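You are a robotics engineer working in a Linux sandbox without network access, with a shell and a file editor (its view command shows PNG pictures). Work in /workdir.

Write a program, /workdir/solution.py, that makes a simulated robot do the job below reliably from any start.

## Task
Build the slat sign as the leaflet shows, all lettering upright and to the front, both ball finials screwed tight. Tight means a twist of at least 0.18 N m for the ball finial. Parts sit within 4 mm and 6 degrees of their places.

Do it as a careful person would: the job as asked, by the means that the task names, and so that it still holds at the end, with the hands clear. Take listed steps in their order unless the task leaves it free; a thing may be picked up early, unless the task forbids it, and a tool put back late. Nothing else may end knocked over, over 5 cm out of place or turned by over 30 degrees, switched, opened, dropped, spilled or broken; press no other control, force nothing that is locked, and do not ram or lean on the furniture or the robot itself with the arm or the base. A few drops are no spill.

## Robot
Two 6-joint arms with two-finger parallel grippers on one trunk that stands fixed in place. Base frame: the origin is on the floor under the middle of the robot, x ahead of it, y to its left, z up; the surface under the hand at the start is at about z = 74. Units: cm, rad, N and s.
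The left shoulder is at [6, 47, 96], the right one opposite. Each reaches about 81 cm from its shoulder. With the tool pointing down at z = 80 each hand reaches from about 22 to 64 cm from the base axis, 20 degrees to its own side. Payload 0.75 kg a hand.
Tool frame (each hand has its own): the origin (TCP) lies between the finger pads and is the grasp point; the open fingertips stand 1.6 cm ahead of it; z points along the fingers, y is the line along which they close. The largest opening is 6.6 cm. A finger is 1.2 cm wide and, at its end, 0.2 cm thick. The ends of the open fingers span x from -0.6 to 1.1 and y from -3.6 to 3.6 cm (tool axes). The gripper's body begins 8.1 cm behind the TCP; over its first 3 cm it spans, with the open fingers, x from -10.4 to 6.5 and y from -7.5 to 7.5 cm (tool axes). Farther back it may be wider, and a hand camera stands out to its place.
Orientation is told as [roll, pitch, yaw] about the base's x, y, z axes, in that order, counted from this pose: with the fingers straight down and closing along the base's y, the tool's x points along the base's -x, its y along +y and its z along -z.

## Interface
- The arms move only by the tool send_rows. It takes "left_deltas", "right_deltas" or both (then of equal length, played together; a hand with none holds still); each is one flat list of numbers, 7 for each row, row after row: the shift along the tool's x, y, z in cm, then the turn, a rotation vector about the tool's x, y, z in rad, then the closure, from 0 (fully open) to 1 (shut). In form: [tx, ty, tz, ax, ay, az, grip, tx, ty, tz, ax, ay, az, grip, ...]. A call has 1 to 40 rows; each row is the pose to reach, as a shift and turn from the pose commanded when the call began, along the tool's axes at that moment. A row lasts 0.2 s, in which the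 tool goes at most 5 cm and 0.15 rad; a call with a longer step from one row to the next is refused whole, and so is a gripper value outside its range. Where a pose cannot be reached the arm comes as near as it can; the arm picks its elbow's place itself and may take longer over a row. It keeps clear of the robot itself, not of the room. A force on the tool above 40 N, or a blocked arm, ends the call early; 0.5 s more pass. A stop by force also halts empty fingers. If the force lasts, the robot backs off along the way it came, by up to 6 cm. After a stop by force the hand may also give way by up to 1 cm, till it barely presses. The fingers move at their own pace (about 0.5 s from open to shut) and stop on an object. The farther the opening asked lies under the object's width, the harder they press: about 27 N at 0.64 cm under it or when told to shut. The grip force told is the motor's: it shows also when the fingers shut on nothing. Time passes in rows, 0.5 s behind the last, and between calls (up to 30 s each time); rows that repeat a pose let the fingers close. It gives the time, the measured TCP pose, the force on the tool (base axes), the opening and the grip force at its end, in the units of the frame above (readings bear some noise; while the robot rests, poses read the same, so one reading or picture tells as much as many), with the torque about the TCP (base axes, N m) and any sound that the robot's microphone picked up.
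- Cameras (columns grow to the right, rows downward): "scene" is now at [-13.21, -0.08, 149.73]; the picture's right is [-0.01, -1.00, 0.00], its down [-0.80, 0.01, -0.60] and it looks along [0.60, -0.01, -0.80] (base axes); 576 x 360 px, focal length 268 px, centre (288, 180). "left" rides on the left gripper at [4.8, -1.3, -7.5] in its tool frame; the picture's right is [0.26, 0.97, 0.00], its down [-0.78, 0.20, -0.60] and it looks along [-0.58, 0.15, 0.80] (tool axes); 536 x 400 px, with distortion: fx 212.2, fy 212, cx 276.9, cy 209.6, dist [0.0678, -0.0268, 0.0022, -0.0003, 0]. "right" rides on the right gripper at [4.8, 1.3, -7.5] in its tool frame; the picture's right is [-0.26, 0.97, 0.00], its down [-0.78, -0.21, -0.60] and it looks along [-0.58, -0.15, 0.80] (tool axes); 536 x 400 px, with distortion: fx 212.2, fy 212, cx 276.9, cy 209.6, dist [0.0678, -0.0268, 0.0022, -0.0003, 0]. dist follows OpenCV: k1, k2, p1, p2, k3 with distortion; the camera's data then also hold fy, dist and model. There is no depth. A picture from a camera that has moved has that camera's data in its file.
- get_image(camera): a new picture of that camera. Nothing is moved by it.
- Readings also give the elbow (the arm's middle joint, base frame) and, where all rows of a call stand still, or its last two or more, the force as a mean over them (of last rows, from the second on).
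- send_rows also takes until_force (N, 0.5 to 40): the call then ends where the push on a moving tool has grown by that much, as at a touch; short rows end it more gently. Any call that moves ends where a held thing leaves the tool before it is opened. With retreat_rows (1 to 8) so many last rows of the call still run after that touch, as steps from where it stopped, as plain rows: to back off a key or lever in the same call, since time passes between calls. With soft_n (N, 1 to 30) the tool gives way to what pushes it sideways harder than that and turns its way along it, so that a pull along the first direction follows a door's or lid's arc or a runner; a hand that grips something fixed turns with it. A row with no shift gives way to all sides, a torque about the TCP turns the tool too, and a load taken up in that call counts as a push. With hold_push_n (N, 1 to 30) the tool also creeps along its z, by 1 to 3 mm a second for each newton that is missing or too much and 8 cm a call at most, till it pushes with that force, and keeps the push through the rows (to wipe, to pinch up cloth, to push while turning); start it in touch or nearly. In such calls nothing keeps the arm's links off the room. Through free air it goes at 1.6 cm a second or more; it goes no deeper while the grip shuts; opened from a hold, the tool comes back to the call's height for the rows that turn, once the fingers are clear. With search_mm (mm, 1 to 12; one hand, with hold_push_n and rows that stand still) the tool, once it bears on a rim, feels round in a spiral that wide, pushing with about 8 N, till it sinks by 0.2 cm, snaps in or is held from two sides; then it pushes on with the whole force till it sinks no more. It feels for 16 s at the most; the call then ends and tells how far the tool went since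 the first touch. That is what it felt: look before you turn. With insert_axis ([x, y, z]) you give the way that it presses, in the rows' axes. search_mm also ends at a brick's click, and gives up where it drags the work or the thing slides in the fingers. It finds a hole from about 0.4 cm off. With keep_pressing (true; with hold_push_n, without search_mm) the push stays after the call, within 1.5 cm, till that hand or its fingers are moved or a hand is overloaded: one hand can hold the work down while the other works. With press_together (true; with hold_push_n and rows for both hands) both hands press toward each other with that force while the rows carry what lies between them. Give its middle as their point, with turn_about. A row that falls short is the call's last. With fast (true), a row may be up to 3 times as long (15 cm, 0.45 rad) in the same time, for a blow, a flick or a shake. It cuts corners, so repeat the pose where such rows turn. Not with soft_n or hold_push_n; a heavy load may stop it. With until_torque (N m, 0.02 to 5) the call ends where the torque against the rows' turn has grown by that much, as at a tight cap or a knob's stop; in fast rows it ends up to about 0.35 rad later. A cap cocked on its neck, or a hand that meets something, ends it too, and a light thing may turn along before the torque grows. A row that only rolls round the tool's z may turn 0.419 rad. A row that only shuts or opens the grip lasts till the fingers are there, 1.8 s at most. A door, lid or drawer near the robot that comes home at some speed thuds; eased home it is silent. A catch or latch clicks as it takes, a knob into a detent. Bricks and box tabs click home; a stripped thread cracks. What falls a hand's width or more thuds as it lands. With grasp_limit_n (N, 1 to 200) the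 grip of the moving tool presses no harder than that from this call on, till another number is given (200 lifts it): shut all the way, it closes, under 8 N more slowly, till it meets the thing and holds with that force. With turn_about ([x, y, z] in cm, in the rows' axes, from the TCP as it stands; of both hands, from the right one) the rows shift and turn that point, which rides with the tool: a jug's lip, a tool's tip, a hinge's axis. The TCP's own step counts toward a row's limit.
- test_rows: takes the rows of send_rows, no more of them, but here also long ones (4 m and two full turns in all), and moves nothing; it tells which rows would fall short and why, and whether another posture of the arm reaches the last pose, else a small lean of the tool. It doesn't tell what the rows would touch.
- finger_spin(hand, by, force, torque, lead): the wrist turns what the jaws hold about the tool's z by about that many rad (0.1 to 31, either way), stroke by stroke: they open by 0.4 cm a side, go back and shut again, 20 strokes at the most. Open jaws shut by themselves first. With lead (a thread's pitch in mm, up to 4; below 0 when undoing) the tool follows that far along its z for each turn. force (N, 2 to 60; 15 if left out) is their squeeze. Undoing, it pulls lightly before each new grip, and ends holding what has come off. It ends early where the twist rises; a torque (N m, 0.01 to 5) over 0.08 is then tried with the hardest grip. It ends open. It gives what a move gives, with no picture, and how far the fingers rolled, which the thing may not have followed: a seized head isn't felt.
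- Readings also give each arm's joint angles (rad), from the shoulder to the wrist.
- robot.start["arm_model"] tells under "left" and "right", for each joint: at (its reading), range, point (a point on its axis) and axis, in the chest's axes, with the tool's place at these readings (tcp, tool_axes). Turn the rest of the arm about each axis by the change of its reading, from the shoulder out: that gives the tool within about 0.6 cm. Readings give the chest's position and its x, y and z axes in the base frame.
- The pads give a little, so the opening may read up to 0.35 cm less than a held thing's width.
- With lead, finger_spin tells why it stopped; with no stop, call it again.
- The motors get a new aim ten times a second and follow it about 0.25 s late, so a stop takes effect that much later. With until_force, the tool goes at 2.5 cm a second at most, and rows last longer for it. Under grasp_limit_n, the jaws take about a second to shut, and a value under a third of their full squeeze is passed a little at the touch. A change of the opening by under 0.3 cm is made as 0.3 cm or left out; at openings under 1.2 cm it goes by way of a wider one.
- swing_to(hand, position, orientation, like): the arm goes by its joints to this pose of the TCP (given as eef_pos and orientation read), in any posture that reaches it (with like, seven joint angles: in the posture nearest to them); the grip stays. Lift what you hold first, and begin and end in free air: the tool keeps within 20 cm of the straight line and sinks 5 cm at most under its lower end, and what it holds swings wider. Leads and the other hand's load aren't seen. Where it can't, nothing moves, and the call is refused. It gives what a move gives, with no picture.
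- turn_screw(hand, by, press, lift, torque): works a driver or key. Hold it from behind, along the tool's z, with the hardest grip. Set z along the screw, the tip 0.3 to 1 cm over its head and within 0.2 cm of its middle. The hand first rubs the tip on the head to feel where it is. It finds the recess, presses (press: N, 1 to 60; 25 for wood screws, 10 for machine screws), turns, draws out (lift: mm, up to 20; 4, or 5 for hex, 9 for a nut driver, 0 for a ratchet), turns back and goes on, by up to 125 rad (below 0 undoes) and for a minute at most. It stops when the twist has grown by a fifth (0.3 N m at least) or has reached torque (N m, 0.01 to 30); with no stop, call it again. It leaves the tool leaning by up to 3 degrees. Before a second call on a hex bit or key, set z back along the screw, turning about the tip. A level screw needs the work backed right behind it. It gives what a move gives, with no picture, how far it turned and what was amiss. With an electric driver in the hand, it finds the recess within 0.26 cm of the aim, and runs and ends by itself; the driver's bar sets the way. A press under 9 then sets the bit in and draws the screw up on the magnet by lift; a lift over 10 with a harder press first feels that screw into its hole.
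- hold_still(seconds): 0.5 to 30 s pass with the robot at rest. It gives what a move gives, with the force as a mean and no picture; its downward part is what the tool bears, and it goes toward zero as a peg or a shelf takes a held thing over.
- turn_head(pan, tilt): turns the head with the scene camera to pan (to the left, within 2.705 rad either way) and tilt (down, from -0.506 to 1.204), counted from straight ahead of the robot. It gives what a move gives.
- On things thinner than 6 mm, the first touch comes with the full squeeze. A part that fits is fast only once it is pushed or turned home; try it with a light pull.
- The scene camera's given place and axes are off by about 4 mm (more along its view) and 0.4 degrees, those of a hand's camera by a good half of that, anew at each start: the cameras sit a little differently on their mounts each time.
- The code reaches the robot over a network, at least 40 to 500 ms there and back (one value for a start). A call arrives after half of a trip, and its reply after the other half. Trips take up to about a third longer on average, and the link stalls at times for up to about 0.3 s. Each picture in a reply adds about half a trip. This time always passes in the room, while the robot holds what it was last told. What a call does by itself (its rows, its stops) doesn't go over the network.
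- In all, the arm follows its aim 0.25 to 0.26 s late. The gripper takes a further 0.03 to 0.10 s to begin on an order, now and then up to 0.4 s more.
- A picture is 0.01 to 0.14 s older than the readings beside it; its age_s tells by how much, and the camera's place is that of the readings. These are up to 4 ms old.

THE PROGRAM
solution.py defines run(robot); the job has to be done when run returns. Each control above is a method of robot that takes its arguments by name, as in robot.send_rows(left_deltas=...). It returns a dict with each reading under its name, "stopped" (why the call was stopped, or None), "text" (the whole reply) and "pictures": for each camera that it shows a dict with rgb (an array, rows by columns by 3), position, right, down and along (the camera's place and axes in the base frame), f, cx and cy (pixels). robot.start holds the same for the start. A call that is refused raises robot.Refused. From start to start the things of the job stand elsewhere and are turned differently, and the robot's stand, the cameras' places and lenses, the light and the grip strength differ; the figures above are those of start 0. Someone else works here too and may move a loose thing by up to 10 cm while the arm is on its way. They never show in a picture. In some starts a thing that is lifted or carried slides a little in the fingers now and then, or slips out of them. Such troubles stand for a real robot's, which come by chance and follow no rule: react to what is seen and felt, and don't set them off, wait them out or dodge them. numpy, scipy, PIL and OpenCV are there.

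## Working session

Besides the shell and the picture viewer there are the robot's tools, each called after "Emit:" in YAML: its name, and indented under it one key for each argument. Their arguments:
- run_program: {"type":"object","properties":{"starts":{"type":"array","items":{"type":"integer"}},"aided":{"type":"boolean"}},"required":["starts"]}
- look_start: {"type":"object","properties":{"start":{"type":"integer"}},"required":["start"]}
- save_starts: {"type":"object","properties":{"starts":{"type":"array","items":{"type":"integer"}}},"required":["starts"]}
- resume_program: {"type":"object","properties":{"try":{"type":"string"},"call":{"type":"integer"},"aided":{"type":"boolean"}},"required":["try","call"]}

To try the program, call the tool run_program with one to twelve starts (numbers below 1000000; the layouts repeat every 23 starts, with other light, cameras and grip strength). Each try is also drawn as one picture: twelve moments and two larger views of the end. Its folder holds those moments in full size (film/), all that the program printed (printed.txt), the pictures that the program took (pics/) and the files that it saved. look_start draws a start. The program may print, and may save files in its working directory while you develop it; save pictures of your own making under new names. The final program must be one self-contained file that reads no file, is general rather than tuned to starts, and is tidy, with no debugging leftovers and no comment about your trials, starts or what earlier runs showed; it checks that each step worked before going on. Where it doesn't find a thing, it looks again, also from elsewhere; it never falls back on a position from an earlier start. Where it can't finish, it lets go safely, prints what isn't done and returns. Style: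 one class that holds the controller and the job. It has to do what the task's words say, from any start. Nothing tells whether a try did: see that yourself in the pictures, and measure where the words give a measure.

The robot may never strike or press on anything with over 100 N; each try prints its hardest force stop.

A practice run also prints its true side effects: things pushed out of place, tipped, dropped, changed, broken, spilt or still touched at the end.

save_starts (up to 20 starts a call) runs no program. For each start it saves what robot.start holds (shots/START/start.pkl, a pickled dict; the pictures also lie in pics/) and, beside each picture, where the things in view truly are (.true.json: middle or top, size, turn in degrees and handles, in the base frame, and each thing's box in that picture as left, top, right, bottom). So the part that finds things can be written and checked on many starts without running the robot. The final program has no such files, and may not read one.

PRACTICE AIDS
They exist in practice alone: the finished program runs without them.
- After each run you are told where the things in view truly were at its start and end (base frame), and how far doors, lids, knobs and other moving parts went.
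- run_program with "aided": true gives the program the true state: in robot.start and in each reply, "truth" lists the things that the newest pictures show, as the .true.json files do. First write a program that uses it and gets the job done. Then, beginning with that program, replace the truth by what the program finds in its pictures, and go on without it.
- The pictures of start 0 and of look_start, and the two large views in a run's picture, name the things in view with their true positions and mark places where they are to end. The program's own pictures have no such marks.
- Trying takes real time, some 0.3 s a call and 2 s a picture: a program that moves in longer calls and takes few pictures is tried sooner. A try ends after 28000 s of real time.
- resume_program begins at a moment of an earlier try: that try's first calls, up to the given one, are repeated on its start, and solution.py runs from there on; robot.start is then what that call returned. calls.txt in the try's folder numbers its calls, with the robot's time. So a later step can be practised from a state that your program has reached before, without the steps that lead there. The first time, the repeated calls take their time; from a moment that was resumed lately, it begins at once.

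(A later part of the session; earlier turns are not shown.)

Emit:
run_program:
  starts: [36,37,38,39,40,41,42,43,44,45,46]
  aided: true

```text
start 36: the program ran to its end; ended at 8 s after 6 calls; force stops 0; side effects: none; picture: runs/009_start36/film.png
truly, at the start (base frame, cm): sign foot middle [26.1, 3.8, 75.8], turned -104.0 degrees; grooved post middle [70.1, 18.7, 86.5], turned -113.0 degrees; grooved post middle [67.0, 11.3, 86.5], turned 67.0 degrees; spacer strip middle [42.5, -28.6, 75.6], turned -108.0 degrees; green slat middle [51.0, 12.8, 75.9], turned -86.0 degrees; spacer strip middle [46.2, -29.8, 75.6], turned -108.0 degrees; blue slat middle [39.0, 12.0, 75.9], turned -86.0 degrees; spacer strip middle [50.0, -30.9, 75.6], turned -108.0 degrees; white slat middle [55.0, 13.1, 75.9], turned -86.0 degrees; spacer strip middle [53.7, -32.1, 75.6], turned -108.0 degrees; yellow slat middle [43.0, 12.2, 75.9], turned -86.0 degrees; spacer strip middle [57.4, -33.3, 75.6], turned -108.0 degrees; red slat middle [47.0, 12.5, 75.9], turned -86.0 degrees; cross rail middle [55.5, -10.1, 74.7], turned 89.0 degrees; red star middle [64.0, -28.9, 77.3], turned -89.0 degrees; white star middle [64.1, -35.8, 77.3], turned -89.0 degrees
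truly, at the end (base frame, cm): sign foot middle [26.1, 3.8, 75.8], turned -104.0 degrees; grooved post middle [70.1, 18.7, 86.5], turned -113.0 degrees; grooved post middle [67.0, 11.3, 86.5], turned 67.0 degrees; spacer strip middle [42.5, -28.6, 75.6], turned -108.0 degrees; green slat middle [51.0, 12.8, 75.9], turned -86.0 degrees; spacer strip middle [46.2, -29.8, 75.6], turned -108.0 degrees; blue slat middle [39.0, 12.0, 75.9], turned -86.0 degrees; spacer strip middle [50.0, -30.9, 75.6], turned -108.0 degrees; white slat middle [55.0, 13.1, 75.9], turned -86.0 degrees; spacer strip middle [53.7, -32.1, 75.6], turned -108.0 degrees; yellow slat middle [43.0, 12.2, 75.9], turned -86.0 degrees; spacer strip middle [57.4, -33.3, 75.6], turned -108.0 degrees; red slat middle [47.0, 12.5, 75.9], turned -86.0 degrees; cross rail middle [55.5, -10.1, 74.7], turned 89.0 degrees; red star middle [64.0, -28.9, 77.3], turned -89.0 degrees; white star middle [64.1, -35.8, 77.3], turned -89.0 degrees

start 37: the program ran to its end; ended at 8 s after 6 calls; force stops 0; side effects: none; picture: runs/009_start37/film.png
truly, at the start (base frame, cm): sign foot middle [54.0, 2.1, 75.8], turned -100.0 degrees; grooved post middle [66.3, 26.4, 86.5], turned -54.0 degrees; grooved post middle [71.1, 20.0, 86.5], turned 126.0 degrees; spacer strip middle [41.7, -21.6, 75.6], turned -88.0 degrees; green slat middle [53.1, 27.5, 75.9], turned -86.0 degrees; spacer strip middle [45.6, -21.5, 75.6], turned -88.0 degrees; blue slat middle [41.1, 26.8, 75.9], turned -86.0 degrees; spacer strip middle [49.5, -21.3, 75.6], turned -88.0 degrees; white slat middle [57.1, 27.8, 75.9], turned -86.0 degrees; spacer strip middle [53.4, -21.2, 75.6], turned -88.0 degrees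; yellow slat middle [45.1, 27.0, 75.9], turned -86.0 degrees; spacer strip middle [57.3, -21.1, 75.6], turned -88.0 degrees; red slat middle [49.1, 27.3, 75.9], turned -86.0 degrees; cross rail middle [26.4, 0.3, 74.7], turned -84.0 degrees; red star middle [63.5, -24.9, 77.3], turned -91.0 degrees; white star middle [63.4, -31.8, 77.3], turned -91.0 degrees
truly, at the end (base frame, cm): sign foot middle [54.0, 2.1, 75.8], turned -100.0 degrees; grooved post middle [66.3, 26.4, 86.5], turned -54.0 degrees; grooved post middle [71.1, 20.0, 86.5], turned 126.0 degrees; spacer strip middle [41.7, -21.6, 75.6], turned -88.0 degrees; green slat middle [53.1, 27.5, 75.9], turned -86.0 degrees; spacer strip middle [45.6, -21.5, 75.6], turned -88.0 degrees; blue slat middle [41.1, 26.8, 75.9], turned -86.0 degrees; spacer strip middle [49.5, -21.3, 75.6], turned -88.0 degrees; white slat middle [57.1, 27.8, 75.9], turned -86.0 degrees; spacer strip middle [53.4, -21.2, 75.6], turned -88.0 degrees; yellow slat middle [45.1, 27.0, 75.9], turned -86.0 degrees; spacer strip middle [57.3, -21.1, 75.6], turned -88.0 degrees; red slat middle [49.1, 27.3, 75.9], turned -86.0 degrees; cross rail middle [26.4, 0.3, 74.7], turned -84.0 degrees; red star middle [63.5, -24.9, 77.3], turned -91.0 degrees; white star middle [63.4, -31.8, 77.3], turned -91.0 degrees

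start 38: the program ran to its end; ended at 9 s after 6 calls; force stops 0; side effects: none; picture: runs/009_start38/film.png
truly, at the start (base frame, cm): sign foot middle [55.9, -6.5, 75.8], turned -102.0 degrees; grooved post middle [68.7, 19.5, 86.5], turned -108.0 degrees; grooved post middle [66.2, 11.9, 86.5], turned 72.0 degrees; spacer strip middle [35.8, -30.5, 75.6], turned -108.0 degrees; green slat middle [48.1, 18.4, 75.9], turned -94.0 degrees; spacer strip middle [39.5, -31.7, 75.6], turned -108.0 degrees; blue slat middle [36.1, 19.2, 75.9], turned -94.0 degrees; spacer strip middle [43.2, -32.8, 75.6], turned -108.0 degrees; white slat middle [52.1, 18.1, 75.9], turned -94.0 degrees; spacer strip middle [46.9, -34.0, 75.6], turned -108.0 degrees; yellow slat middle [40.1, 18.9, 75.9], turned -94.0 degrees; spacer strip middle [50.6, -35.2, 75.6], turned -108.0 degrees; red slat middle [44.1, 18.6, 75.9], turned -94.0 degrees; cross rail middle [33.7, 5.6, 74.7], turned -7.0 degrees; red star middle [63.8, -31.7, 77.3], turned -90.0 degrees; white star middle [63.8, -38.7, 77.3], turned -90.0 degrees
truly, at the end (base frame, cm): sign foot middle [55.9, -6.5, 75.8], turned -102.0 degrees; grooved post middle [68.7, 19.5, 86.5], turned -108.0 degrees; grooved post middle [66.2, 11.9, 86.5], turned 72.0 degrees; spacer strip middle [35.8, -30.5, 75.6], turned -108.0 degrees; green slat middle [48.1, 18.4, 75.9], turned -94.0 degrees; spacer strip middle [39.5, -31.7, 75.6], turned -108.0 degrees; blue slat middle [36.1, 19.2, 75.9], turned -94.0 degrees; spacer strip middle [43.2, -32.8, 75.6], turned -108.0 degrees; white slat middle [52.1, 18.1, 75.9], turned -94.0 degrees; spacer strip middle [46.9, -34.0, 75.6], turned -108.0 degrees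; yellow slat middle [40.1, 18.9, 75.9], turned -94.0 degrees; spacer strip middle [50.6, -35.2, 75.6], turned -108.0 degrees; red slat middle [44.1, 18.6, 75.9], turned -94.0 degrees; cross rail middle [33.7, 5.6, 74.7], turned -7.0 degrees; red star middle [63.8, -31.7, 77.3], turned -90.0 degrees; white star middle [63.8, -38.7, 77.3], turned -90.0 degrees

start 39: the program ran to its end; ended at 9 s after 6 calls; force stops 0; side effects: none; picture: runs/009_start39/film.png
truly, at the start (base frame, cm): sign foot middle [58.2, -4.8, 75.8], turned -93.0 degrees; grooved post middle [68.9, 19.8, 86.5], turned -62.0 degrees; grooved post middle [72.6, 12.7, 86.5], turned 118.0 degrees; spacer strip middle [43.0, -28.7, 75.6], turned -90.0 degrees; green slat middle [56.6, 18.4, 75.9], turned -82.0 degrees; spacer strip middle [46.9, -28.7, 75.6], turned -90.0 degrees; blue slat middle [44.7, 16.7, 75.9], turned -82.0 degrees; spacer strip middle [50.8, -28.7, 75.6], turned -90.0 degrees; white slat middle [60.5, 19.0, 75.9], turned -82.0 degrees; spacer strip middle [54.7, -28.6, 75.6], turned -90.0 degrees; yellow slat middle [48.7, 17.3, 75.9], turned -82.0 degrees; spacer strip middle [58.6, -28.6, 75.6], turned -90.0 degrees; red slat middle [52.6, 17.8, 75.9], turned -82.0 degrees; cross rail middle [30.3, -7.8, 74.7], turned -80.0 degrees; red star middle [63.8, -35.1, 77.3], turned -91.0 degrees; white star middle [63.6, -42.0, 77.3], turned -91.0 degrees
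truly, at the end (base frame, cm): sign foot middle [58.2, -4.8, 75.8], turned -93.0 degrees; grooved post middle [68.9, 19.8, 86.5], turned -62.0 degrees; grooved post middle [72.6, 12.7, 86.5], turned 118.0 degrees; spacer strip middle [43.0, -28.7, 75.6], turned -90.0 degrees; green slat middle [56.6, 18.4, 75.9], turned -82.0 degrees; spacer strip middle [46.9, -28.7, 75.6], turned -90.0 degrees; blue slat middle [44.7, 16.7, 75.9], turned -82.0 degrees; spacer strip middle [50.8, -28.7, 75.6], turned -90.0 degrees; white slat middle [60.5, 19.0, 75.9], turned -82.0 degrees; spacer strip middle [54.7, -28.6, 75.6], turned -90.0 degrees; yellow slat middle [48.7, 17.3, 75.9], turned -82.0 degrees; spacer strip middle [58.6, -28.6, 75.6], turned -90.0 degrees; red slat middle [52.6, 17.8, 75.9], turned -82.0 degrees; cross rail middle [30.3, -7.8, 74.7], turned -80.0 degrees; red star middle [63.8, -35.1, 77.3], turned -91.0 degrees; white star middle [63.6, -42.0, 77.3], turned -91.0 degrees

start 40: the program ran to its end; ended at 10 s after 6 calls; force stops 0; side effects: none; picture: runs/009_start40/film.png
truly, at the start (base frame, cm): sign foot middle [60.6, -6.6, 75.8], turned -111.0 degrees; grooved post middle [69.6, 22.0, 86.5], turned -102.0 degrees; grooved post middle [67.9, 14.2, 86.5], turned 78.0 degrees; spacer strip middle [37.3, -31.4, 75.6], turned -105.0 degrees; green slat middle [53.0, 17.7, 75.9], turned -89.0 degrees; spacer strip middle [41.1, -32.4, 75.6], turned -105.0 degrees; blue slat middle [41.0, 17.6, 75.9], turned -89.0 degrees; spacer strip middle [44.8, -33.4, 75.6], turned -105.0 degrees; white slat middle [57.0, 17.8, 75.9], turned -89.0 degrees; spacer strip middle [48.6, -34.4, 75.6], turned -105.0 degrees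; yellow slat middle [45.0, 17.6, 75.9], turned -89.0 degrees; spacer strip middle [52.4, -35.5, 75.6], turned -105.0 degrees; red slat middle [49.0, 17.7, 75.9], turned -89.0 degrees; cross rail middle [47.1, -4.9, 74.7], turned -95.0 degrees; red star middle [58.6, -29.6, 77.3], turned -90.0 degrees; white star middle [58.6, -36.5, 77.3], turned -90.0 degrees
truly, at the end (base frame, cm): sign foot middle [60.6, -6.6, 75.8], turned -111.0 degrees; grooved post middle [69.6, 22.0, 86.5], turned -102.0 degrees; grooved post middle [67.9, 14.2, 86.5], turned 78.0 degrees; spacer strip middle [37.3, -31.4, 75.6], turned -105.0 degrees; green slat middle [53.0, 17.7, 75.9], turned -89.0 degrees; spacer strip middle [41.1, -32.4, 75.6], turned -105.0 degrees; blue slat middle [41.0, 17.6, 75.9], turned -89.0 degrees; spacer strip middle [44.8, -33.4, 75.6], turned -105.0 degrees; white slat middle [57.0, 17.8, 75.9], turned -89.0 degrees; spacer strip middle [48.6, -34.4, 75.6], turned -105.0 degrees; yellow slat middle [45.0, 17.6, 75.9], turned -89.0 degrees; spacer strip middle [52.4, -35.5, 75.6], turned -105.0 degrees; red slat middle [49.0, 17.7, 75.9], turned -89.0 degrees; cross rail middle [47.1, -4.9, 74.7], turned -95.0 degrees; red star middle [58.6, -29.6, 77.3], turned -90.0 degrees; white star middle [58.6, -36.5, 77.3], turned -90.0 degrees

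start 41: the program ran to its end; ended at 8 s after 6 calls; force stops 0; side effects: none; picture: runs/009_start41/film.png
truly, at the start (base frame, cm): sign foot middle [31.0, 13.1, 75.8], turned 90.0 degrees; grooved post middle [71.2, 24.2, 86.5], turned -83.0 degrees; grooved post middle [72.2, 16.3, 86.5], turned 97.0 degrees; spacer strip middle [39.1, -29.2, 75.6], turned -68.0 degrees; green slat middle [54.7, 17.8, 75.9], turned -90.0 degrees; spacer strip middle [42.8, -27.8, 75.6], turned -68.0 degrees; blue slat middle [42.7, 17.8, 75.9], turned -90.0 degrees; spacer strip middle [46.4, -26.3, 75.6], turned -68.0 degrees; white slat middle [58.7, 17.7, 75.9], turned -90.0 degrees; spacer strip middle [50.0, -24.9, 75.6], turned -68.0 degrees; yellow slat middle [46.7, 17.8, 75.9], turned -90.0 degrees; spacer strip middle [53.6, -23.4, 75.6], turned -68.0 degrees; red slat middle [50.7, 17.8, 75.9], turned -90.0 degrees; cross rail middle [47.1, -3.2, 74.7], turned -93.0 degrees; red star middle [61.1, -26.2, 77.3], turned -89.0 degrees; white star middle [61.2, -33.1, 77.3], turned -89.0 degrees
truly, at the end (base frame, cm): sign foot middle [31.0, 13.1, 75.8], turned 90.0 degrees; grooved post middle [71.2, 24.2, 86.5], turned -83.0 degrees; grooved post middle [72.2, 16.3, 86.5], turned 97.0 degrees; spacer strip middle [39.1, -29.2, 75.6], turned -68.0 degrees; green slat middle [54.7, 17.8, 75.9], turned -90.0 degrees; spacer strip middle [42.8, -27.8, 75.6], turned -68.0 degrees; blue slat middle [42.7, 17.8, 75.9], turned -90.0 degrees; spacer strip middle [46.4, -26.3, 75.6], turned -68.0 degrees; white slat middle [58.7, 17.7, 75.9], turned -90.0 degrees; spacer strip middle [50.0, -24.9, 75.6], turned -68.0 degrees; yellow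 slat middle [46.7, 17.8, 75.9], turned -90.0 degrees; spacer strip middle [53.6, -23.4, 75.6], turned -68.0 degrees; red slat middle [50.7, 17.8, 75.9], turned -90.0 degrees; cross rail middle [47.1, -3.2, 74.7], turned -93.0 degrees; red star middle [61.1, -26.2, 77.3], turned -89.0 degrees; white star middle [61.2, -33.1, 77.3], turned -89.0 degrees

start 42: the program ran to its end; ended at 8 s after 6 calls; force stops 0; side effects: none; picture: runs/009_start42/film.png
truly, at the start (base frame, cm): sign foot middle [60.8, -7.4, 75.8], turned -114.0 degrees; grooved post middle [72.7, 20.0, 86.5], turned -91.0 degrees; grooved post middle [72.5, 12.0, 86.5], turned 89.0 degrees; spacer strip middle [39.2, -34.2, 75.6], turned -91.0 degrees; green slat middle [42.3, 11.9, 75.9], turned -79.0 degrees; spacer strip middle [43.1, -34.2, 75.6], turned -91.0 degrees; blue slat middle [30.5, 9.6, 75.9], turned -79.0 degrees; spacer strip middle [47.0, -34.3, 75.6], turned -91.0 degrees; white slat middle [46.3, 12.7, 75.9], turned -79.0 degrees; spacer strip middle [50.9, -34.4, 75.6], turned -91.0 degrees; yellow slat middle [34.5, 10.4, 75.9], turned -79.0 degrees; spacer strip middle [54.8, -34.5, 75.6], turned -91.0 degrees; red slat middle [38.4, 11.2, 75.9], turned -79.0 degrees; cross rail middle [35.1, -18.3, 74.7], turned 10.0 degrees; red star middle [64.5, -31.1, 77.3], turned -93.0 degrees; white star middle [64.1, -38.1, 77.3], turned -93.0 degrees
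truly, at the end (base frame, cm): sign foot middle [60.8, -7.4, 75.8], turned -114.0 degrees; grooved post middle [72.7, 20.0, 86.5], turned -91.0 degrees; grooved post middle [72.5, 12.0, 86.5], turned 89.0 degrees; spacer strip middle [39.2, -34.2, 75.6], turned -91.0 degrees; green slat middle [42.3, 11.9, 75.9], turned -79.0 degrees; spacer strip middle [43.1, -34.2, 75.6], turned -91.0 degrees; blue slat middle [30.5, 9.6, 75.9], turned -79.0 degrees; spacer strip middle [47.0, -34.3, 75.6], turned -91.0 degrees; white slat middle [46.3, 12.7, 75.9], turned -79.0 degrees; spacer strip middle [50.9, -34.4, 75.6], turned -91.0 degrees; yellow slat middle [34.5, 10.4, 75.9], turned -79.0 degrees; spacer strip middle [54.8, -34.5, 75.6], turned -91.0 degrees; red slat middle [38.4, 11.2, 75.9], turned -79.0 degrees; cross rail middle [35.1, -18.3, 74.7], turned 10.0 degrees; red star middle [64.5, -31.1, 77.3], turned -93.0 degrees; white star middle [64.1, -38.1, 77.3], turned -93.0 degrees

start 43: the program ran to its end; ended at 10 s after 6 calls; force stops 0; side effects: none; picture: runs/009_start43/film.png
truly, at the start (base frame, cm): sign foot middle [57.6, -7.2, 75.8], turned -101.0 degrees; grooved post middle [70.1, 22.6, 86.5], turned -60.0 degrees; grooved post middle [74.2, 15.7, 86.5], turned 120.0 degrees; spacer strip middle [30.1, -24.0, 75.6], turned -96.0 degrees; green slat middle [53.0, 16.4, 75.9], turned -95.0 degrees; spacer strip middle [33.9, -24.5, 75.6], turned -96.0 degrees; blue slat middle [41.0, 17.5, 75.9], turned -95.0 degrees; spacer strip middle [37.8, -24.9, 75.6], turned -96.0 degrees; white slat middle [57.0, 16.1, 75.9], turned -95.0 degrees; spacer strip middle [41.7, -25.3, 75.6], turned -96.0 degrees;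 yellow slat middle [45.0, 17.1, 75.9], turned -95.0 degrees; spacer strip middle [45.6, -25.8, 75.6], turned -96.0 degrees; red slat middle [49.0, 16.8, 75.9], turned -95.0 degrees; cross rail middle [28.5, -2.8, 74.7], turned 56.0 degrees; red star middle [61.3, -30.0, 77.3], turned -88.0 degrees; white star middle [61.6, -36.9, 77.3], turned -88.0 degrees
truly, at the end (base frame, cm): sign foot middle [57.6, -7.2, 75.8], turned -101.0 degrees; grooved post middle [70.1, 22.6, 86.5], turned -60.0 degrees; grooved post middle [74.2, 15.7, 86.5], turned 120.0 degrees; spacer strip middle [30.1, -24.0, 75.6], turned -96.0 degrees; green slat middle [53.0, 16.4, 75.9], turned -95.0 degrees; spacer strip middle [33.9, -24.5, 75.6], turned -96.0 degrees; blue slat middle [41.0, 17.5, 75.9], turned -95.0 degrees; spacer strip middle [37.8, -24.9, 75.6], turned -96.0 degrees; white slat middle [57.0, 16.1, 75.9], turned -95.0 degrees; spacer strip middle [41.7, -25.3, 75.6], turned -96.0 degrees; yellow slat middle [45.0, 17.1, 75.9], turned -95.0 degrees; spacer strip middle [45.6, -25.8, 75.6], turned -96.0 degrees; red slat middle [49.0, 16.8, 75.9], turned -95.0 degrees; cross rail middle [28.5, -2.8, 74.7], turned 56.0 degrees; red star middle [61.3, -30.0, 77.3], turned -88.0 degrees; white star middle [61.6, -36.9, 77.3], turned -88.0 degrees

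start 44: the program ran to its end; ended at 10 s after 6 calls; force stops 0; side effects: none; picture: runs/009_start44/film.png
truly, at the start (base frame, cm): sign foot middle [59.7, 3.7, 75.8], turned 75.0 degrees; grooved post middle [67.6, 31.2, 86.5], turned -70.0 degrees; grooved post middle [70.4, 23.7, 86.5], turned 110.0 degrees; spacer strip middle [34.1, -20.4, 75.6], turned -109.0 degrees; green slat middle [55.2, 26.9, 75.9], turned -88.0 degrees; spacer strip middle [37.7, -21.7, 75.6], turned -109.0 degrees; blue slat middle [43.2, 26.4, 75.9], turned -88.0 degrees; spacer strip middle [41.4, -22.9, 75.6], turned -109.0 degrees; white slat middle [59.2, 27.1, 75.9], turned -88.0 degrees; spacer strip middle [45.1, -24.2, 75.6], turned -109.0 degrees; yellow slat middle [47.2, 26.6, 75.9], turned -88.0 degrees; spacer strip middle [48.8, -25.5, 75.6], turned -109.0 degrees; red slat middle [51.2, 26.7, 75.9], turned -88.0 degrees; cross rail middle [48.6, 3.1, 74.7], turned -91.0 degrees; red star middle [59.9, -26.3, 77.3], turned -80.0 degrees; white star middle [61.1, -33.2, 77.3], turned -80.0 degrees
truly, at the end (base frame, cm): sign foot middle [59.7, 3.7, 75.8], turned 75.0 degrees; grooved post middle [67.6, 31.2, 86.5], turned -70.0 degrees; grooved post middle [70.4, 23.7, 86.5], turned 110.0 degrees; spacer strip middle [34.1, -20.4, 75.6], turned -109.0 degrees; green slat middle [55.2, 26.9, 75.9], turned -88.0 degrees; spacer strip middle [37.7, -21.7, 75.6], turned -109.0 degrees; blue slat middle [43.2, 26.4, 75.9], turned -88.0 degrees; spacer strip middle [41.4, -22.9, 75.6], turned -109.0 degrees; white slat middle [59.2, 27.1, 75.9], turned -88.0 degrees; spacer strip middle [45.1, -24.2, 75.6], turned -109.0 degrees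; yellow slat middle [47.2, 26.6, 75.9], turned -88.0 degrees; spacer strip middle [48.8, -25.5, 75.6], turned -109.0 degrees; red slat middle [51.2, 26.7, 75.9], turned -88.0 degrees; cross rail middle [48.6, 3.1, 74.7], turned -91.0 degrees; red star middle [59.9, -26.3, 77.3], turned -80.0 degrees; white star middle [61.1, -33.2, 77.3], turned -80.0 degrees

start 45: the program ran to its end; ended at 8 s after 6 calls; force stops 0; side effects: none; picture: runs/009_start45/film.png
truly, at the start (base frame, cm): sign foot middle [55.2, 3.6, 75.8], turned -94.0 degrees; grooved post middle [71.6, 27.8, 86.5], turned -86.0 degrees; grooved post middle [72.2, 19.8, 86.5], turned 94.0 degrees; spacer strip middle [40.0, -27.0, 75.6], turned -79.0 degrees; green slat middle [49.2, 28.4, 75.9], turned -84.0 degrees; spacer strip middle [43.8, -26.3, 75.6], turned -79.0 degrees; blue slat middle [37.3, 27.1, 75.9], turned -84.0 degrees; spacer strip middle [47.7, -25.5, 75.6], turned -79.0 degrees; white slat middle [53.2, 28.8, 75.9], turned -84.0 degrees; spacer strip middle [51.5, -24.8, 75.6], turned -79.0 degrees; yellow slat middle [41.2, 27.5, 75.9], turned -84.0 degrees; spacer strip middle [55.3, -24.0, 75.6], turned -79.0 degrees; red slat middle [45.2, 28.0, 75.9], turned -84.0 degrees; cross rail middle [36.3, 5.6, 74.7], turned -94.0 degrees; red star middle [64.2, -24.8, 77.3], turned -98.0 degrees; white star middle [63.2, -31.7, 77.3], turned -98.0 degrees
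truly, at the end (base frame, cm): sign foot middle [55.2, 3.6, 75.8], turned -94.0 degrees; grooved post middle [71.6, 27.8, 86.5], turned -86.0 degrees; grooved post middle [72.2, 19.8, 86.5], turned 94.0 degrees; spacer strip middle [40.0, -27.0, 75.6], turned -79.0 degrees; green slat middle [49.2, 28.4, 75.9], turned -84.0 degrees; spacer strip middle [43.8, -26.3, 75.6], turned -79.0 degrees; blue slat middle [37.3, 27.1, 75.9], turned -84.0 degrees; spacer strip middle [47.7, -25.5, 75.6], turned -79.0 degrees; white slat middle [53.2, 28.8, 75.9], turned -84.0 degrees; spacer strip middle [51.5, -24.8, 75.6], turned -79.0 degrees; yellow slat middle [41.2, 27.5, 75.9], turned -84.0 degrees; spacer strip middle [55.3, -24.0, 75.6], turned -79.0 degrees; red slat middle [45.2, 28.0, 75.9], turned -84.0 degrees; cross rail middle [36.3, 5.6, 74.7], turned -94.0 degrees; red star middle [64.2, -24.8, 77.3], turned -98.0 degrees; white star middle [63.2, -31.7, 77.3], turned -98.0 degrees

start 46: the program ran to its end; ended at 8 s after 6 calls; force stops 0; side effects: none; picture: runs/009_start46/film.png
truly, at the start (base frame, cm): sign foot middle [63.0, -7.2, 75.8], turned -77.0 degrees; grooved post middle [66.1, 19.7, 86.5], turned -79.0 degrees; grooved post middle [67.6, 11.8, 86.5], turned 101.0 degrees; spacer strip middle [37.9, -31.7, 75.6], turned -87.0 degrees; green slat middle [46.9, 15.3, 75.9], turned -80.0 degrees; spacer strip middle [41.8, -31.5, 75.6], turned -87.0 degrees; blue slat middle [35.1, 13.3, 75.9], turned -80.0 degrees; spacer strip middle [45.7, -31.2, 75.6], turned -87.0 degrees; white slat middle [50.8, 16.0, 75.9], turned -80.0 degrees; spacer strip middle [49.6, -31.0, 75.6], turned -87.0 degrees; yellow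 slat middle [39.0, 14.0, 75.9], turned -80.0 degrees; spacer strip middle [53.5, -30.8, 75.6], turned -87.0 degrees; red slat middle [42.9, 14.7, 75.9], turned -80.0 degrees; cross rail middle [50.2, -6.5, 74.7], turned -99.0 degrees; red star middle [64.0, -33.4, 77.3], turned -77.0 degrees; white star middle [65.6, -40.2, 77.3], turned -77.0 degrees
truly, at the end (base frame, cm): sign foot middle [63.0, -7.2, 75.8], turned -77.0 degrees; grooved post middle [66.1, 19.7, 86.5], turned -79.0 degrees; grooved post middle [67.6, 11.8, 86.5], turned 101.0 degrees; spacer strip middle [37.9, -31.7, 75.6], turned -87.0 degrees; green slat middle [46.9, 15.3, 75.9], turned -80.0 degrees; spacer strip middle [41.8, -31.5, 75.6], turned -87.0 degrees; blue slat middle [35.1, 13.3, 75.9], turned -80.0 degrees; spacer strip middle [45.7, -31.2, 75.6], turned -87.0 degrees; white slat middle [50.8, 16.0, 75.9], turned -80.0 degrees; spacer strip middle [49.6, -31.0, 75.6], turned -87.0 degrees; yellow slat middle [39.0, 14.0, 75.9], turned -80.0 degrees; spacer strip middle [53.5, -30.8, 75.6], turned -87.0 degrees; red slat middle [42.9, 14.7, 75.9], turned -80.0 degrees; cross rail middle [50.2, -6.5, 74.7], turned -99.0 degrees; red star middle [64.0, -33.4, 77.3], turned -77.0 degrees; white star middle [65.6, -40.2, 77.3], turned -77.0 degrees
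```

```bash
cd /workdir && ls && ls runs tools src tmp && cat src/geo.py && cat src/vision.py
```

```text
pics
runs
shots
solution.py
src
start0
tmp
tools
runs:
002_start1
004_start0
005_start0
006_start0
007_start0
007_start10
007_start17
008_start24
008_start25
008_start26
008_start27
008_start28
008_start29
008_start30
008_start31
008_start32
008_start33
008_start34
008_start35
009_start36
009_start37
009_start38
009_start39
009_start40
009_start41
009_start42
009_start43
009_start44
009_start45
009_start46

src:
geo.py
vision.py

tmp:
a.png
b.png
b1.pkl
b1.py
b2.py
c1.py
c2.py
e1.py
e2.py
e3.py
e4.py
e5.py
m1.py
m2.py
m3.py
m4.py
m5.py
m6.py

tools:
base.py
dev.py
kin.py
mont.py
ov.py
showlog.py
import itertools

import cv2
import numpy as np
from scipy.spatial import ConvexHull
from scipy.spatial.transform import Rotation

X, Y, Z = np.eye(3)
DEG = np.pi / 180


def unit(v):
    v = np.asarray(v, float)
    return v / np.maximum(np.linalg.norm(v, axis=-1, keepdims=True), 1e-12)


def rot(vector):
    """Rotation matrix of a rotation vector."""
    return cv2.Rodrigues(np.array(vector, float))[0]


def rotvec(matrix):
    return Rotation.from_matrix(matrix[:3, :3]).as_rotvec()


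def pose(place=(0, 0, 0), axes=np.eye(3)):
    out = np.eye(4)
    out[:3, :3], out[:3, 3] = axes, place
    return out


def flat(x, y, z, yaw):
    """An upright pose."""
    return pose((x, y, z), rot(Z * yaw))


def inv(t):
    return pose(-t[:3, 3] @ t[:3, :3], t[:3, :3].T)


def apply(t, points):
    return np.asarray(points, float) @ t[:3, :3].T + t[:3, 3]


def twist(t):
    """Shift and rotation vector of a pose."""
    return np.r_[t[:3, 3], rotvec(t)]


def untwist(v):
    return pose(v[:3], rot(v[3:]))


def yaw_of(t):
    return np.arctan2(t[1, 0], t[0, 0])


def wrap(angle, period=2 * np.pi):
    return (angle + period / 2) % period - period / 2


def corners(low, high):
    return np.array(list(itertools.product(*zip(low, high))), float)
class Shape:
    """Convex solids, which hide what lies behind them, and points on the edges that show."""

    def __init__(self, spacing=0.25):
        self.spacing = spacing
        self.solids, self.hulls = [], []
        self.edges = np.zeros((0, 6, 3))

    def solid(self, points):
        points = np.array(points, float)
        planes = ConvexHull(points).equations
        self.solids.append(planes[np.unique(planes.round(5), axis=0, return_index=True)[1]])
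        self.hulls.append(points)
        return self

    def edge(self, a, b, face1, face2=None, dark=(0, 0, 0), margin=0.12):
        """An edge between two faces (given by their normals); `dark` points to its darker side."""
        a, b = np.array(a, float), np.array(b, float)
        length = np.linalg.norm(b - a)
        span = max(length - 2 * margin, length / 3)
        count = max(1, round(span / self.spacing))
        way = (b - a) / length
        rows = np.zeros((count, 6, 3))
        rows[:, 0] = (a + b) / 2 + np.outer((np.arange(count) + 0.5) / count - 0.5, way * span)
        rows[:, 1:] = way, face1, face1 if face2 is None else face2, dark, (span / count, 0, 0)
        self.edges = np.concatenate([self.edges, rows])
        return self

    def prism(self, outline, low, high, axis=2, solid=True, ends=(-1, 1)):
        """A counter-clockwise outline drawn out along an axis."""
        def lift(point, level):
            return np.roll([*point, level], axis + 1).astype(float)

        outline = np.array(outline, float)
        sides = np.roll(outline, -1, 0) - outline
        normals = [unit(lift((s[1], -s[0]), 0)) for s in sides]
        for i, point in enumerate(outline):
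            if np.cross(normals[i - 1], normals[i])[axis] > 0:
                self.edge(lift(point, low), lift(point, high), normals[i - 1], normals[i])
            for end in ends:
                level = high if end > 0 else low
                self.edge(lift(point, level), lift(point + sides[i], level), normals[i], lift((0, 0), end))
        if solid:
            self.solid([lift(p, level) for p in outline for level in (low, high)])
        return self

    def box(self, low, high, **options):
        (x0, y0, z0), (x1, y1, z1) = low, high
        return self.prism([(x0, y0), (x1, y0), (x1, y1), (x0, y1)], z0, z1, **options)

    def hole(self, middle, width, sides=4, face=Z):
        """A dark opening in a level face."""
        angles = (np.arange(sides) + 0.5) * 2 * np.pi / sides
        ring = np.c_[np.cos(angles), np.sin(angles), 0 * angles] * width / 2 / np.cos(np.pi / sides)
        for a, b in zip(ring, np.roll(ring, -1, 0)):
            self.edge(middle + a, middle + b, face, dark=-unit(a + b), margin=0.12 * (sides == 4))
        return self


class Node:
    """A frame that hangs on another. `slack` is how far (cm, rad) it may lie from `rest`."""

    def __init__(self, local, slack=(0,) * 6, shape=None, parent=None, name=""):
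        self.shape, self.parent, self.name = shape, parent, name
        self.put(local, slack)

    def put(self, local, slack=None):
        self.local, self.rest = local.copy(), local.copy()
        if slack is not None:
            self.slack = np.array(slack, float)

    @property
    def world(self):
        return self.local if self.parent is None else self.parent.world @ self.local

    def line(self):
        return [self] + (self.parent.line() if self.parent else [])


class View:
    """A picture with its lens and the node of its camera."""

    def __init__(self, picture, node):
        self.node = node
        self.rgb = np.asarray(picture["rgb"], np.float32)
        self.image = cv2.GaussianBlur(self.rgb, (0, 0), 0.6)
        self.focal = np.array([picture["f"], picture.get("fy", picture["f"])])
        self.centre = np.array([picture["cx"], picture["cy"]]) + PIXEL_SHIFT
        self.dist = np.array(picture.get("dist", np.zeros(5)), float)
        self.size = np.array(self.rgb.shape[1::-1])
        self._oriented = None

    def project(self, points):
        """Pixels of points in the base frame, and which of them lie in the picture."""
        local = apply(inv(self.node.world), points)
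        x, y = np.moveaxis(local[..., :2] / np.maximum(local[..., 2:], 1e-3), -1, 0)
        k1, k2, p1, p2, k3 = self.dist
        r = x * x + y * y
        ahead = (local[..., 2] > 1) & (r < 2.8)
        r = np.minimum(r, 2.8)
        gain = 1 + r * (k1 + r * (k2 + r * k3))
        bent = np.stack([x * gain + 2 * p1 * x * y + p2 * (r + 2 * x * x),
                         y * gain + 2 * p2 * x * y + p1 * (r + 2 * y * y)], -1)
        pixels = np.clip(bent * self.focal + self.centre, -3000, 3000)
        return pixels, ahead & (pixels > 3).all(-1) & (pixels < self.size - 4).all(-1)

    def rays(self, pixels):
        bent = (np.array(pixels, float).reshape(-1, 1, 2) - self.centre) / self.focal
        straight = cv2.undistortPoints(bent, np.eye(3), self.dist)[:, 0]
        return unit(np.c_[straight, np.ones(len(straight))]) @ self.node.world[:3, :3].T

    def on_level(self, pixels, height):
        """Where the pixels' rays meet a level plane."""
        rays, eye = self.rays(pixels), self.node.world[:3, 3]
        return eye + rays * (height - eye[2]) / np.minimum(rays[:, 2:], -1e-3)

    def sample(self, pixels, image=None):
        image = self.image if image is None else image
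        pixels = np.asarray(pixels, np.float32)
        grid = pixels.reshape(len(pixels), -1, 2)
        values = cv2.remap(image, grid, None, cv2.INTER_LINEAR, borderMode=cv2.BORDER_REPLICATE)
        return values.reshape(pixels.shape[:-1] + image.shape[2:])

    def hidden(self, points, blockers):
        """Which points lie behind a solid of these nodes."""
        out = np.zeros(len(points), bool)
        for node in blockers:
            back = inv(node.world)
            eye = apply(back, self.node.world[:3, 3])
            rays = apply(back, points) - eye
            reach = 1 - 0.03 / np.linalg.norm(rays, axis=1)
            for planes in node.shape.solids:
                gap = planes[:, :3] @ eye + planes[:, 3] + 0.01
                rate = rays @ planes[:, :3].T
                cross = -gap / np.where(np.abs(rate) < 1e-9, 1e-9, rate)
                enter = np.where(rate <= -1e-9, cross, 0).max(1)
                leave = np.where(rate > -1e-9, cross, 9).min(1)
                out |= (enter > 0) & (enter < np.minimum(leave, reach))
        return out

    def outline(self, node, blockers):
        """The edge points of a node that show: places, pixels, normals, weights, dark sides."""
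        world, edges = node.world, node.shape.edges
        eye = apply(inv(world), self.node.world[:3, 3])
        sight = unit(eye - edges[:, 0])
        facing = np.einsum("nk,nfk->nf", sight, edges[:, 2:4])
        edges, facing = edges[facing.max(1) > 0.03], facing[facing.max(1) > 0.03]
        points = apply(world, edges[:, 0])
        pixels, shown = self.project(points)
        shown[shown] = ~self.hidden(points[shown], blockers)
        edges, points, pixels, facing = edges[shown], points[shown], pixels[shown], facing[shown]
        along = (self.project(apply(world, edges[:, 0] + 0.01 * edges[:, 1]))[0] - pixels) * 100
        normals = unit(along) @ np.array([[0.0, 1], [-1, 0]])
        darker = self.project(apply(world, edges[:, 0] + 0.01 * edges[:, 4]))[0] - pixels
        weights = np.minimum(1, np.linalg.norm(along, axis=1) * edges[:, 5, 0] / 3)
        weights *= np.clip(np.abs(facing).min(1) / 0.2, 0.15, 1)
        return points, pixels, normals, weights, np.sign((darker * normals).sum(1).round(6))

    def edges_near(self, pixels, normals, dark, radius):
        """Offset along each normal of the likeliest edge, and its strength from 0 to 1."""
        steps = np.arange(-radius - 1, radius + 1.01, 0.5)
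        line = pixels[:, None] + steps[:, None] * normals[:, None]
        side = normals[:, None, ::-1] * (1, -1)
        profile = sum(self.sample(line + k * side) for k in (-1, 0, 1)) / 3
        slope = profile[:, 2:] - profile[:, :-2]
        size = np.linalg.norm(slope, axis=2) / np.sqrt(profile[:, 1:-1].mean(2) / 100 + 0.1)
        size[slope.sum(2) * dark[:, None] > 0] = 0
        mid, before, after = size[:, 1:-1], size[:, :-2], size[:, 2:]
        merit = np.where((mid >= before) & (mid > after), mid / (mid + 12), 0)
        best = (merit * np.exp(-0.7 * (steps[2:-2] / radius) ** 2)).argmax(1)
        pick = np.arange(len(best)), best
        bend = np.minimum(before[pick] + after[pick] - 2 * mid[pick], -1e-6)
        offsets = steps[2:-2][best] + 0.25 * np.clip((before[pick] - after[pick]) / bend, -1, 1)
        return offsets, np.clip((mid[pick] - 2.5) / 8, 0, 1) * (merit[pick] > 0)

    def oriented(self):
        """Edge strength across each of 12 directions, spread a little."""
        if self._oriented is None:
            gx, gy = (cv2.Sobel(self.image, cv2.CV_32F, *d, scale=1 / 8) for d in ((1, 0), (0, 1)))
            gain = 1 / (self.image.mean(2) / 100 + 0.1)
            xx, xy, yy = ((a * b).sum(2) * gain for a, b in ((gx, gx), (gx, gy), (gy, gy)))
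            maps = []
            for angle in np.arange(12) * np.pi / 12:
                c, s = np.float32(np.cos(angle)), np.float32(np.sin(angle))
                across = np.maximum(c * c * xx + 2 * c * s * xy + s * s * yy, 0)
                share = across / (xx + yy + 1e-3)
                value = across / (across + 80) * share ** 6
                maps.append(cv2.GaussianBlur(value, (0, 0), 0.8) - 0.6 * cv2.blur(value, (9, 9)))
            self._oriented = np.array(maps)
        return self._oriented


PIXEL_SHIFT = -0.5


def fit(sights, blockers, radii=(4, 3, 2, 1.5, 1.5), anchors=()):
    """Moves the nodes, within their slack, till the edges of each (view, node) lie on the picture's.

    Returns for each pair the weight of the edge points that show and the share of it that agrees.
    """
    nodes = list(dict.fromkeys(n for view, node in sights for n in view.node.line() + node.line()
                               if n.slack.any()))
    column = {node: 6 * i for i, node in enumerate(nodes)}
    stiffness = 1 / np.maximum(np.ravel([n.slack for n in nodes]), 1e-6) ** 2
    scores = []
    for radius in radii:
        found = []
        for view, node in sights:
            points, pixels, normals, weights, dark = view.outline(node, blockers(view))
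            if len(points):
                offsets, strength = view.edges_near(pixels, normals, dark, radius)
                found.append((apply(inv(node.world), points), normals,
                              (pixels * normals).sum(1) + offsets, weights, strength))
            else:
                found.append(None)
        for _ in range(3):
            matrix = np.diag(stiffness)
            pull = -stiffness * np.ravel([twist(inv(n.rest) @ n.local) for n in nodes])
            scores = []
            for (view, node), edges in zip(sights, found):
                if edges is None:
                    scores.append((0.0, 0.0))
                    continue
                local, normals, goal, weights, strength = edges
                points = apply(node.world, local)
                probes = points + 0.01 * np.array([0 * X, X, Y, Z])[:, None]
                values = (view.project(probes)[0] * normals).sum(2)
                miss, slope = goal - values[0], (values[1:] - values[0]).T * 100
                rows = np.zeros((len(points), len(stiffness)))
                for sign, line in ((1, node.line()), (-1, view.node.line())):
                    for link in line:
                        if link in column:
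                            world = link.world
                            lever = np.cross(points - world[:3, 3], slope)
                            block = np.c_[slope @ world[:3, :3], lever @ world[:3, :3]]
                            rows[:, column[link]:column[link] + 6] += sign * block
                trust = weights * strength / (1 + (miss / (0.45 * radius)) ** 2) ** 2
                matrix += rows.T @ (rows * trust[:, None])
                pull += rows.T @ (miss * trust)
                agree = weights @ (strength * np.exp(-(miss / 0.9) ** 2))
                scores.append((weights.sum(), agree / weights.sum()))
            if nodes:
                step = np.linalg.solve(matrix, pull)
                for node in nodes:
                    node.local = node.local @ untwist(step[column[node]:column[node] + 6])
    if nodes:
        spread = np.linalg.inv(matrix)
        for node in nodes:
            node.spread = spread[column[node]:column[node] + 6, column[node]:column[node] + 6]
    return np.array(scores)


def shifts(view, nodes, blockers, reach, rolls=(0,), keep=4):
    """The likeliest (column shift, row shift, roll, pivot) that lay the nodes' edges on the picture's."""
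    parts = [view.outline(node, blockers) for node in nodes]
    pixels, normals, weights = (np.concatenate([p[i] for p in parts]) for i in (1, 2, 3))
    if not len(pixels):
        return []
    every = max(1, len(pixels) // 500)
    pixels, normals, weights = pixels[::every], normals[::every], weights[::every]
    pad = reach + 60
    maps = np.pad(view.oriented(), ((0, 0), (pad, pad), (pad, pad)))
    pivot, side = np.average(pixels, 0, weights), 2 * reach + 1
    scores = np.zeros((len(rolls), side, side), np.float32)
    for score, roll in zip(scores, rolls):
        turned = np.rint((pixels - pivot) @ rot(Z * roll)[:2, :2].T + pivot).astype(int) + pad - reach
        bins = np.rint((np.arctan2(normals[:, 1], normals[:, 0]) + roll) * 12 / np.pi).astype(int) % 12
        for (u, v), k, weight in zip(turned, bins, weights):
            score += weight * maps[k, v:v + side, u:u + side]
    out = []
    for _ in range(keep):
        k, v, u = np.unravel_index(scores.argmax(), scores.shape)
        out.append((u - reach, v - reach, rolls[k], pivot))
        scores[:, max(v - 3, 0):v + 4, max(u - 3, 0):u + 5] = -1e9
    return out
```

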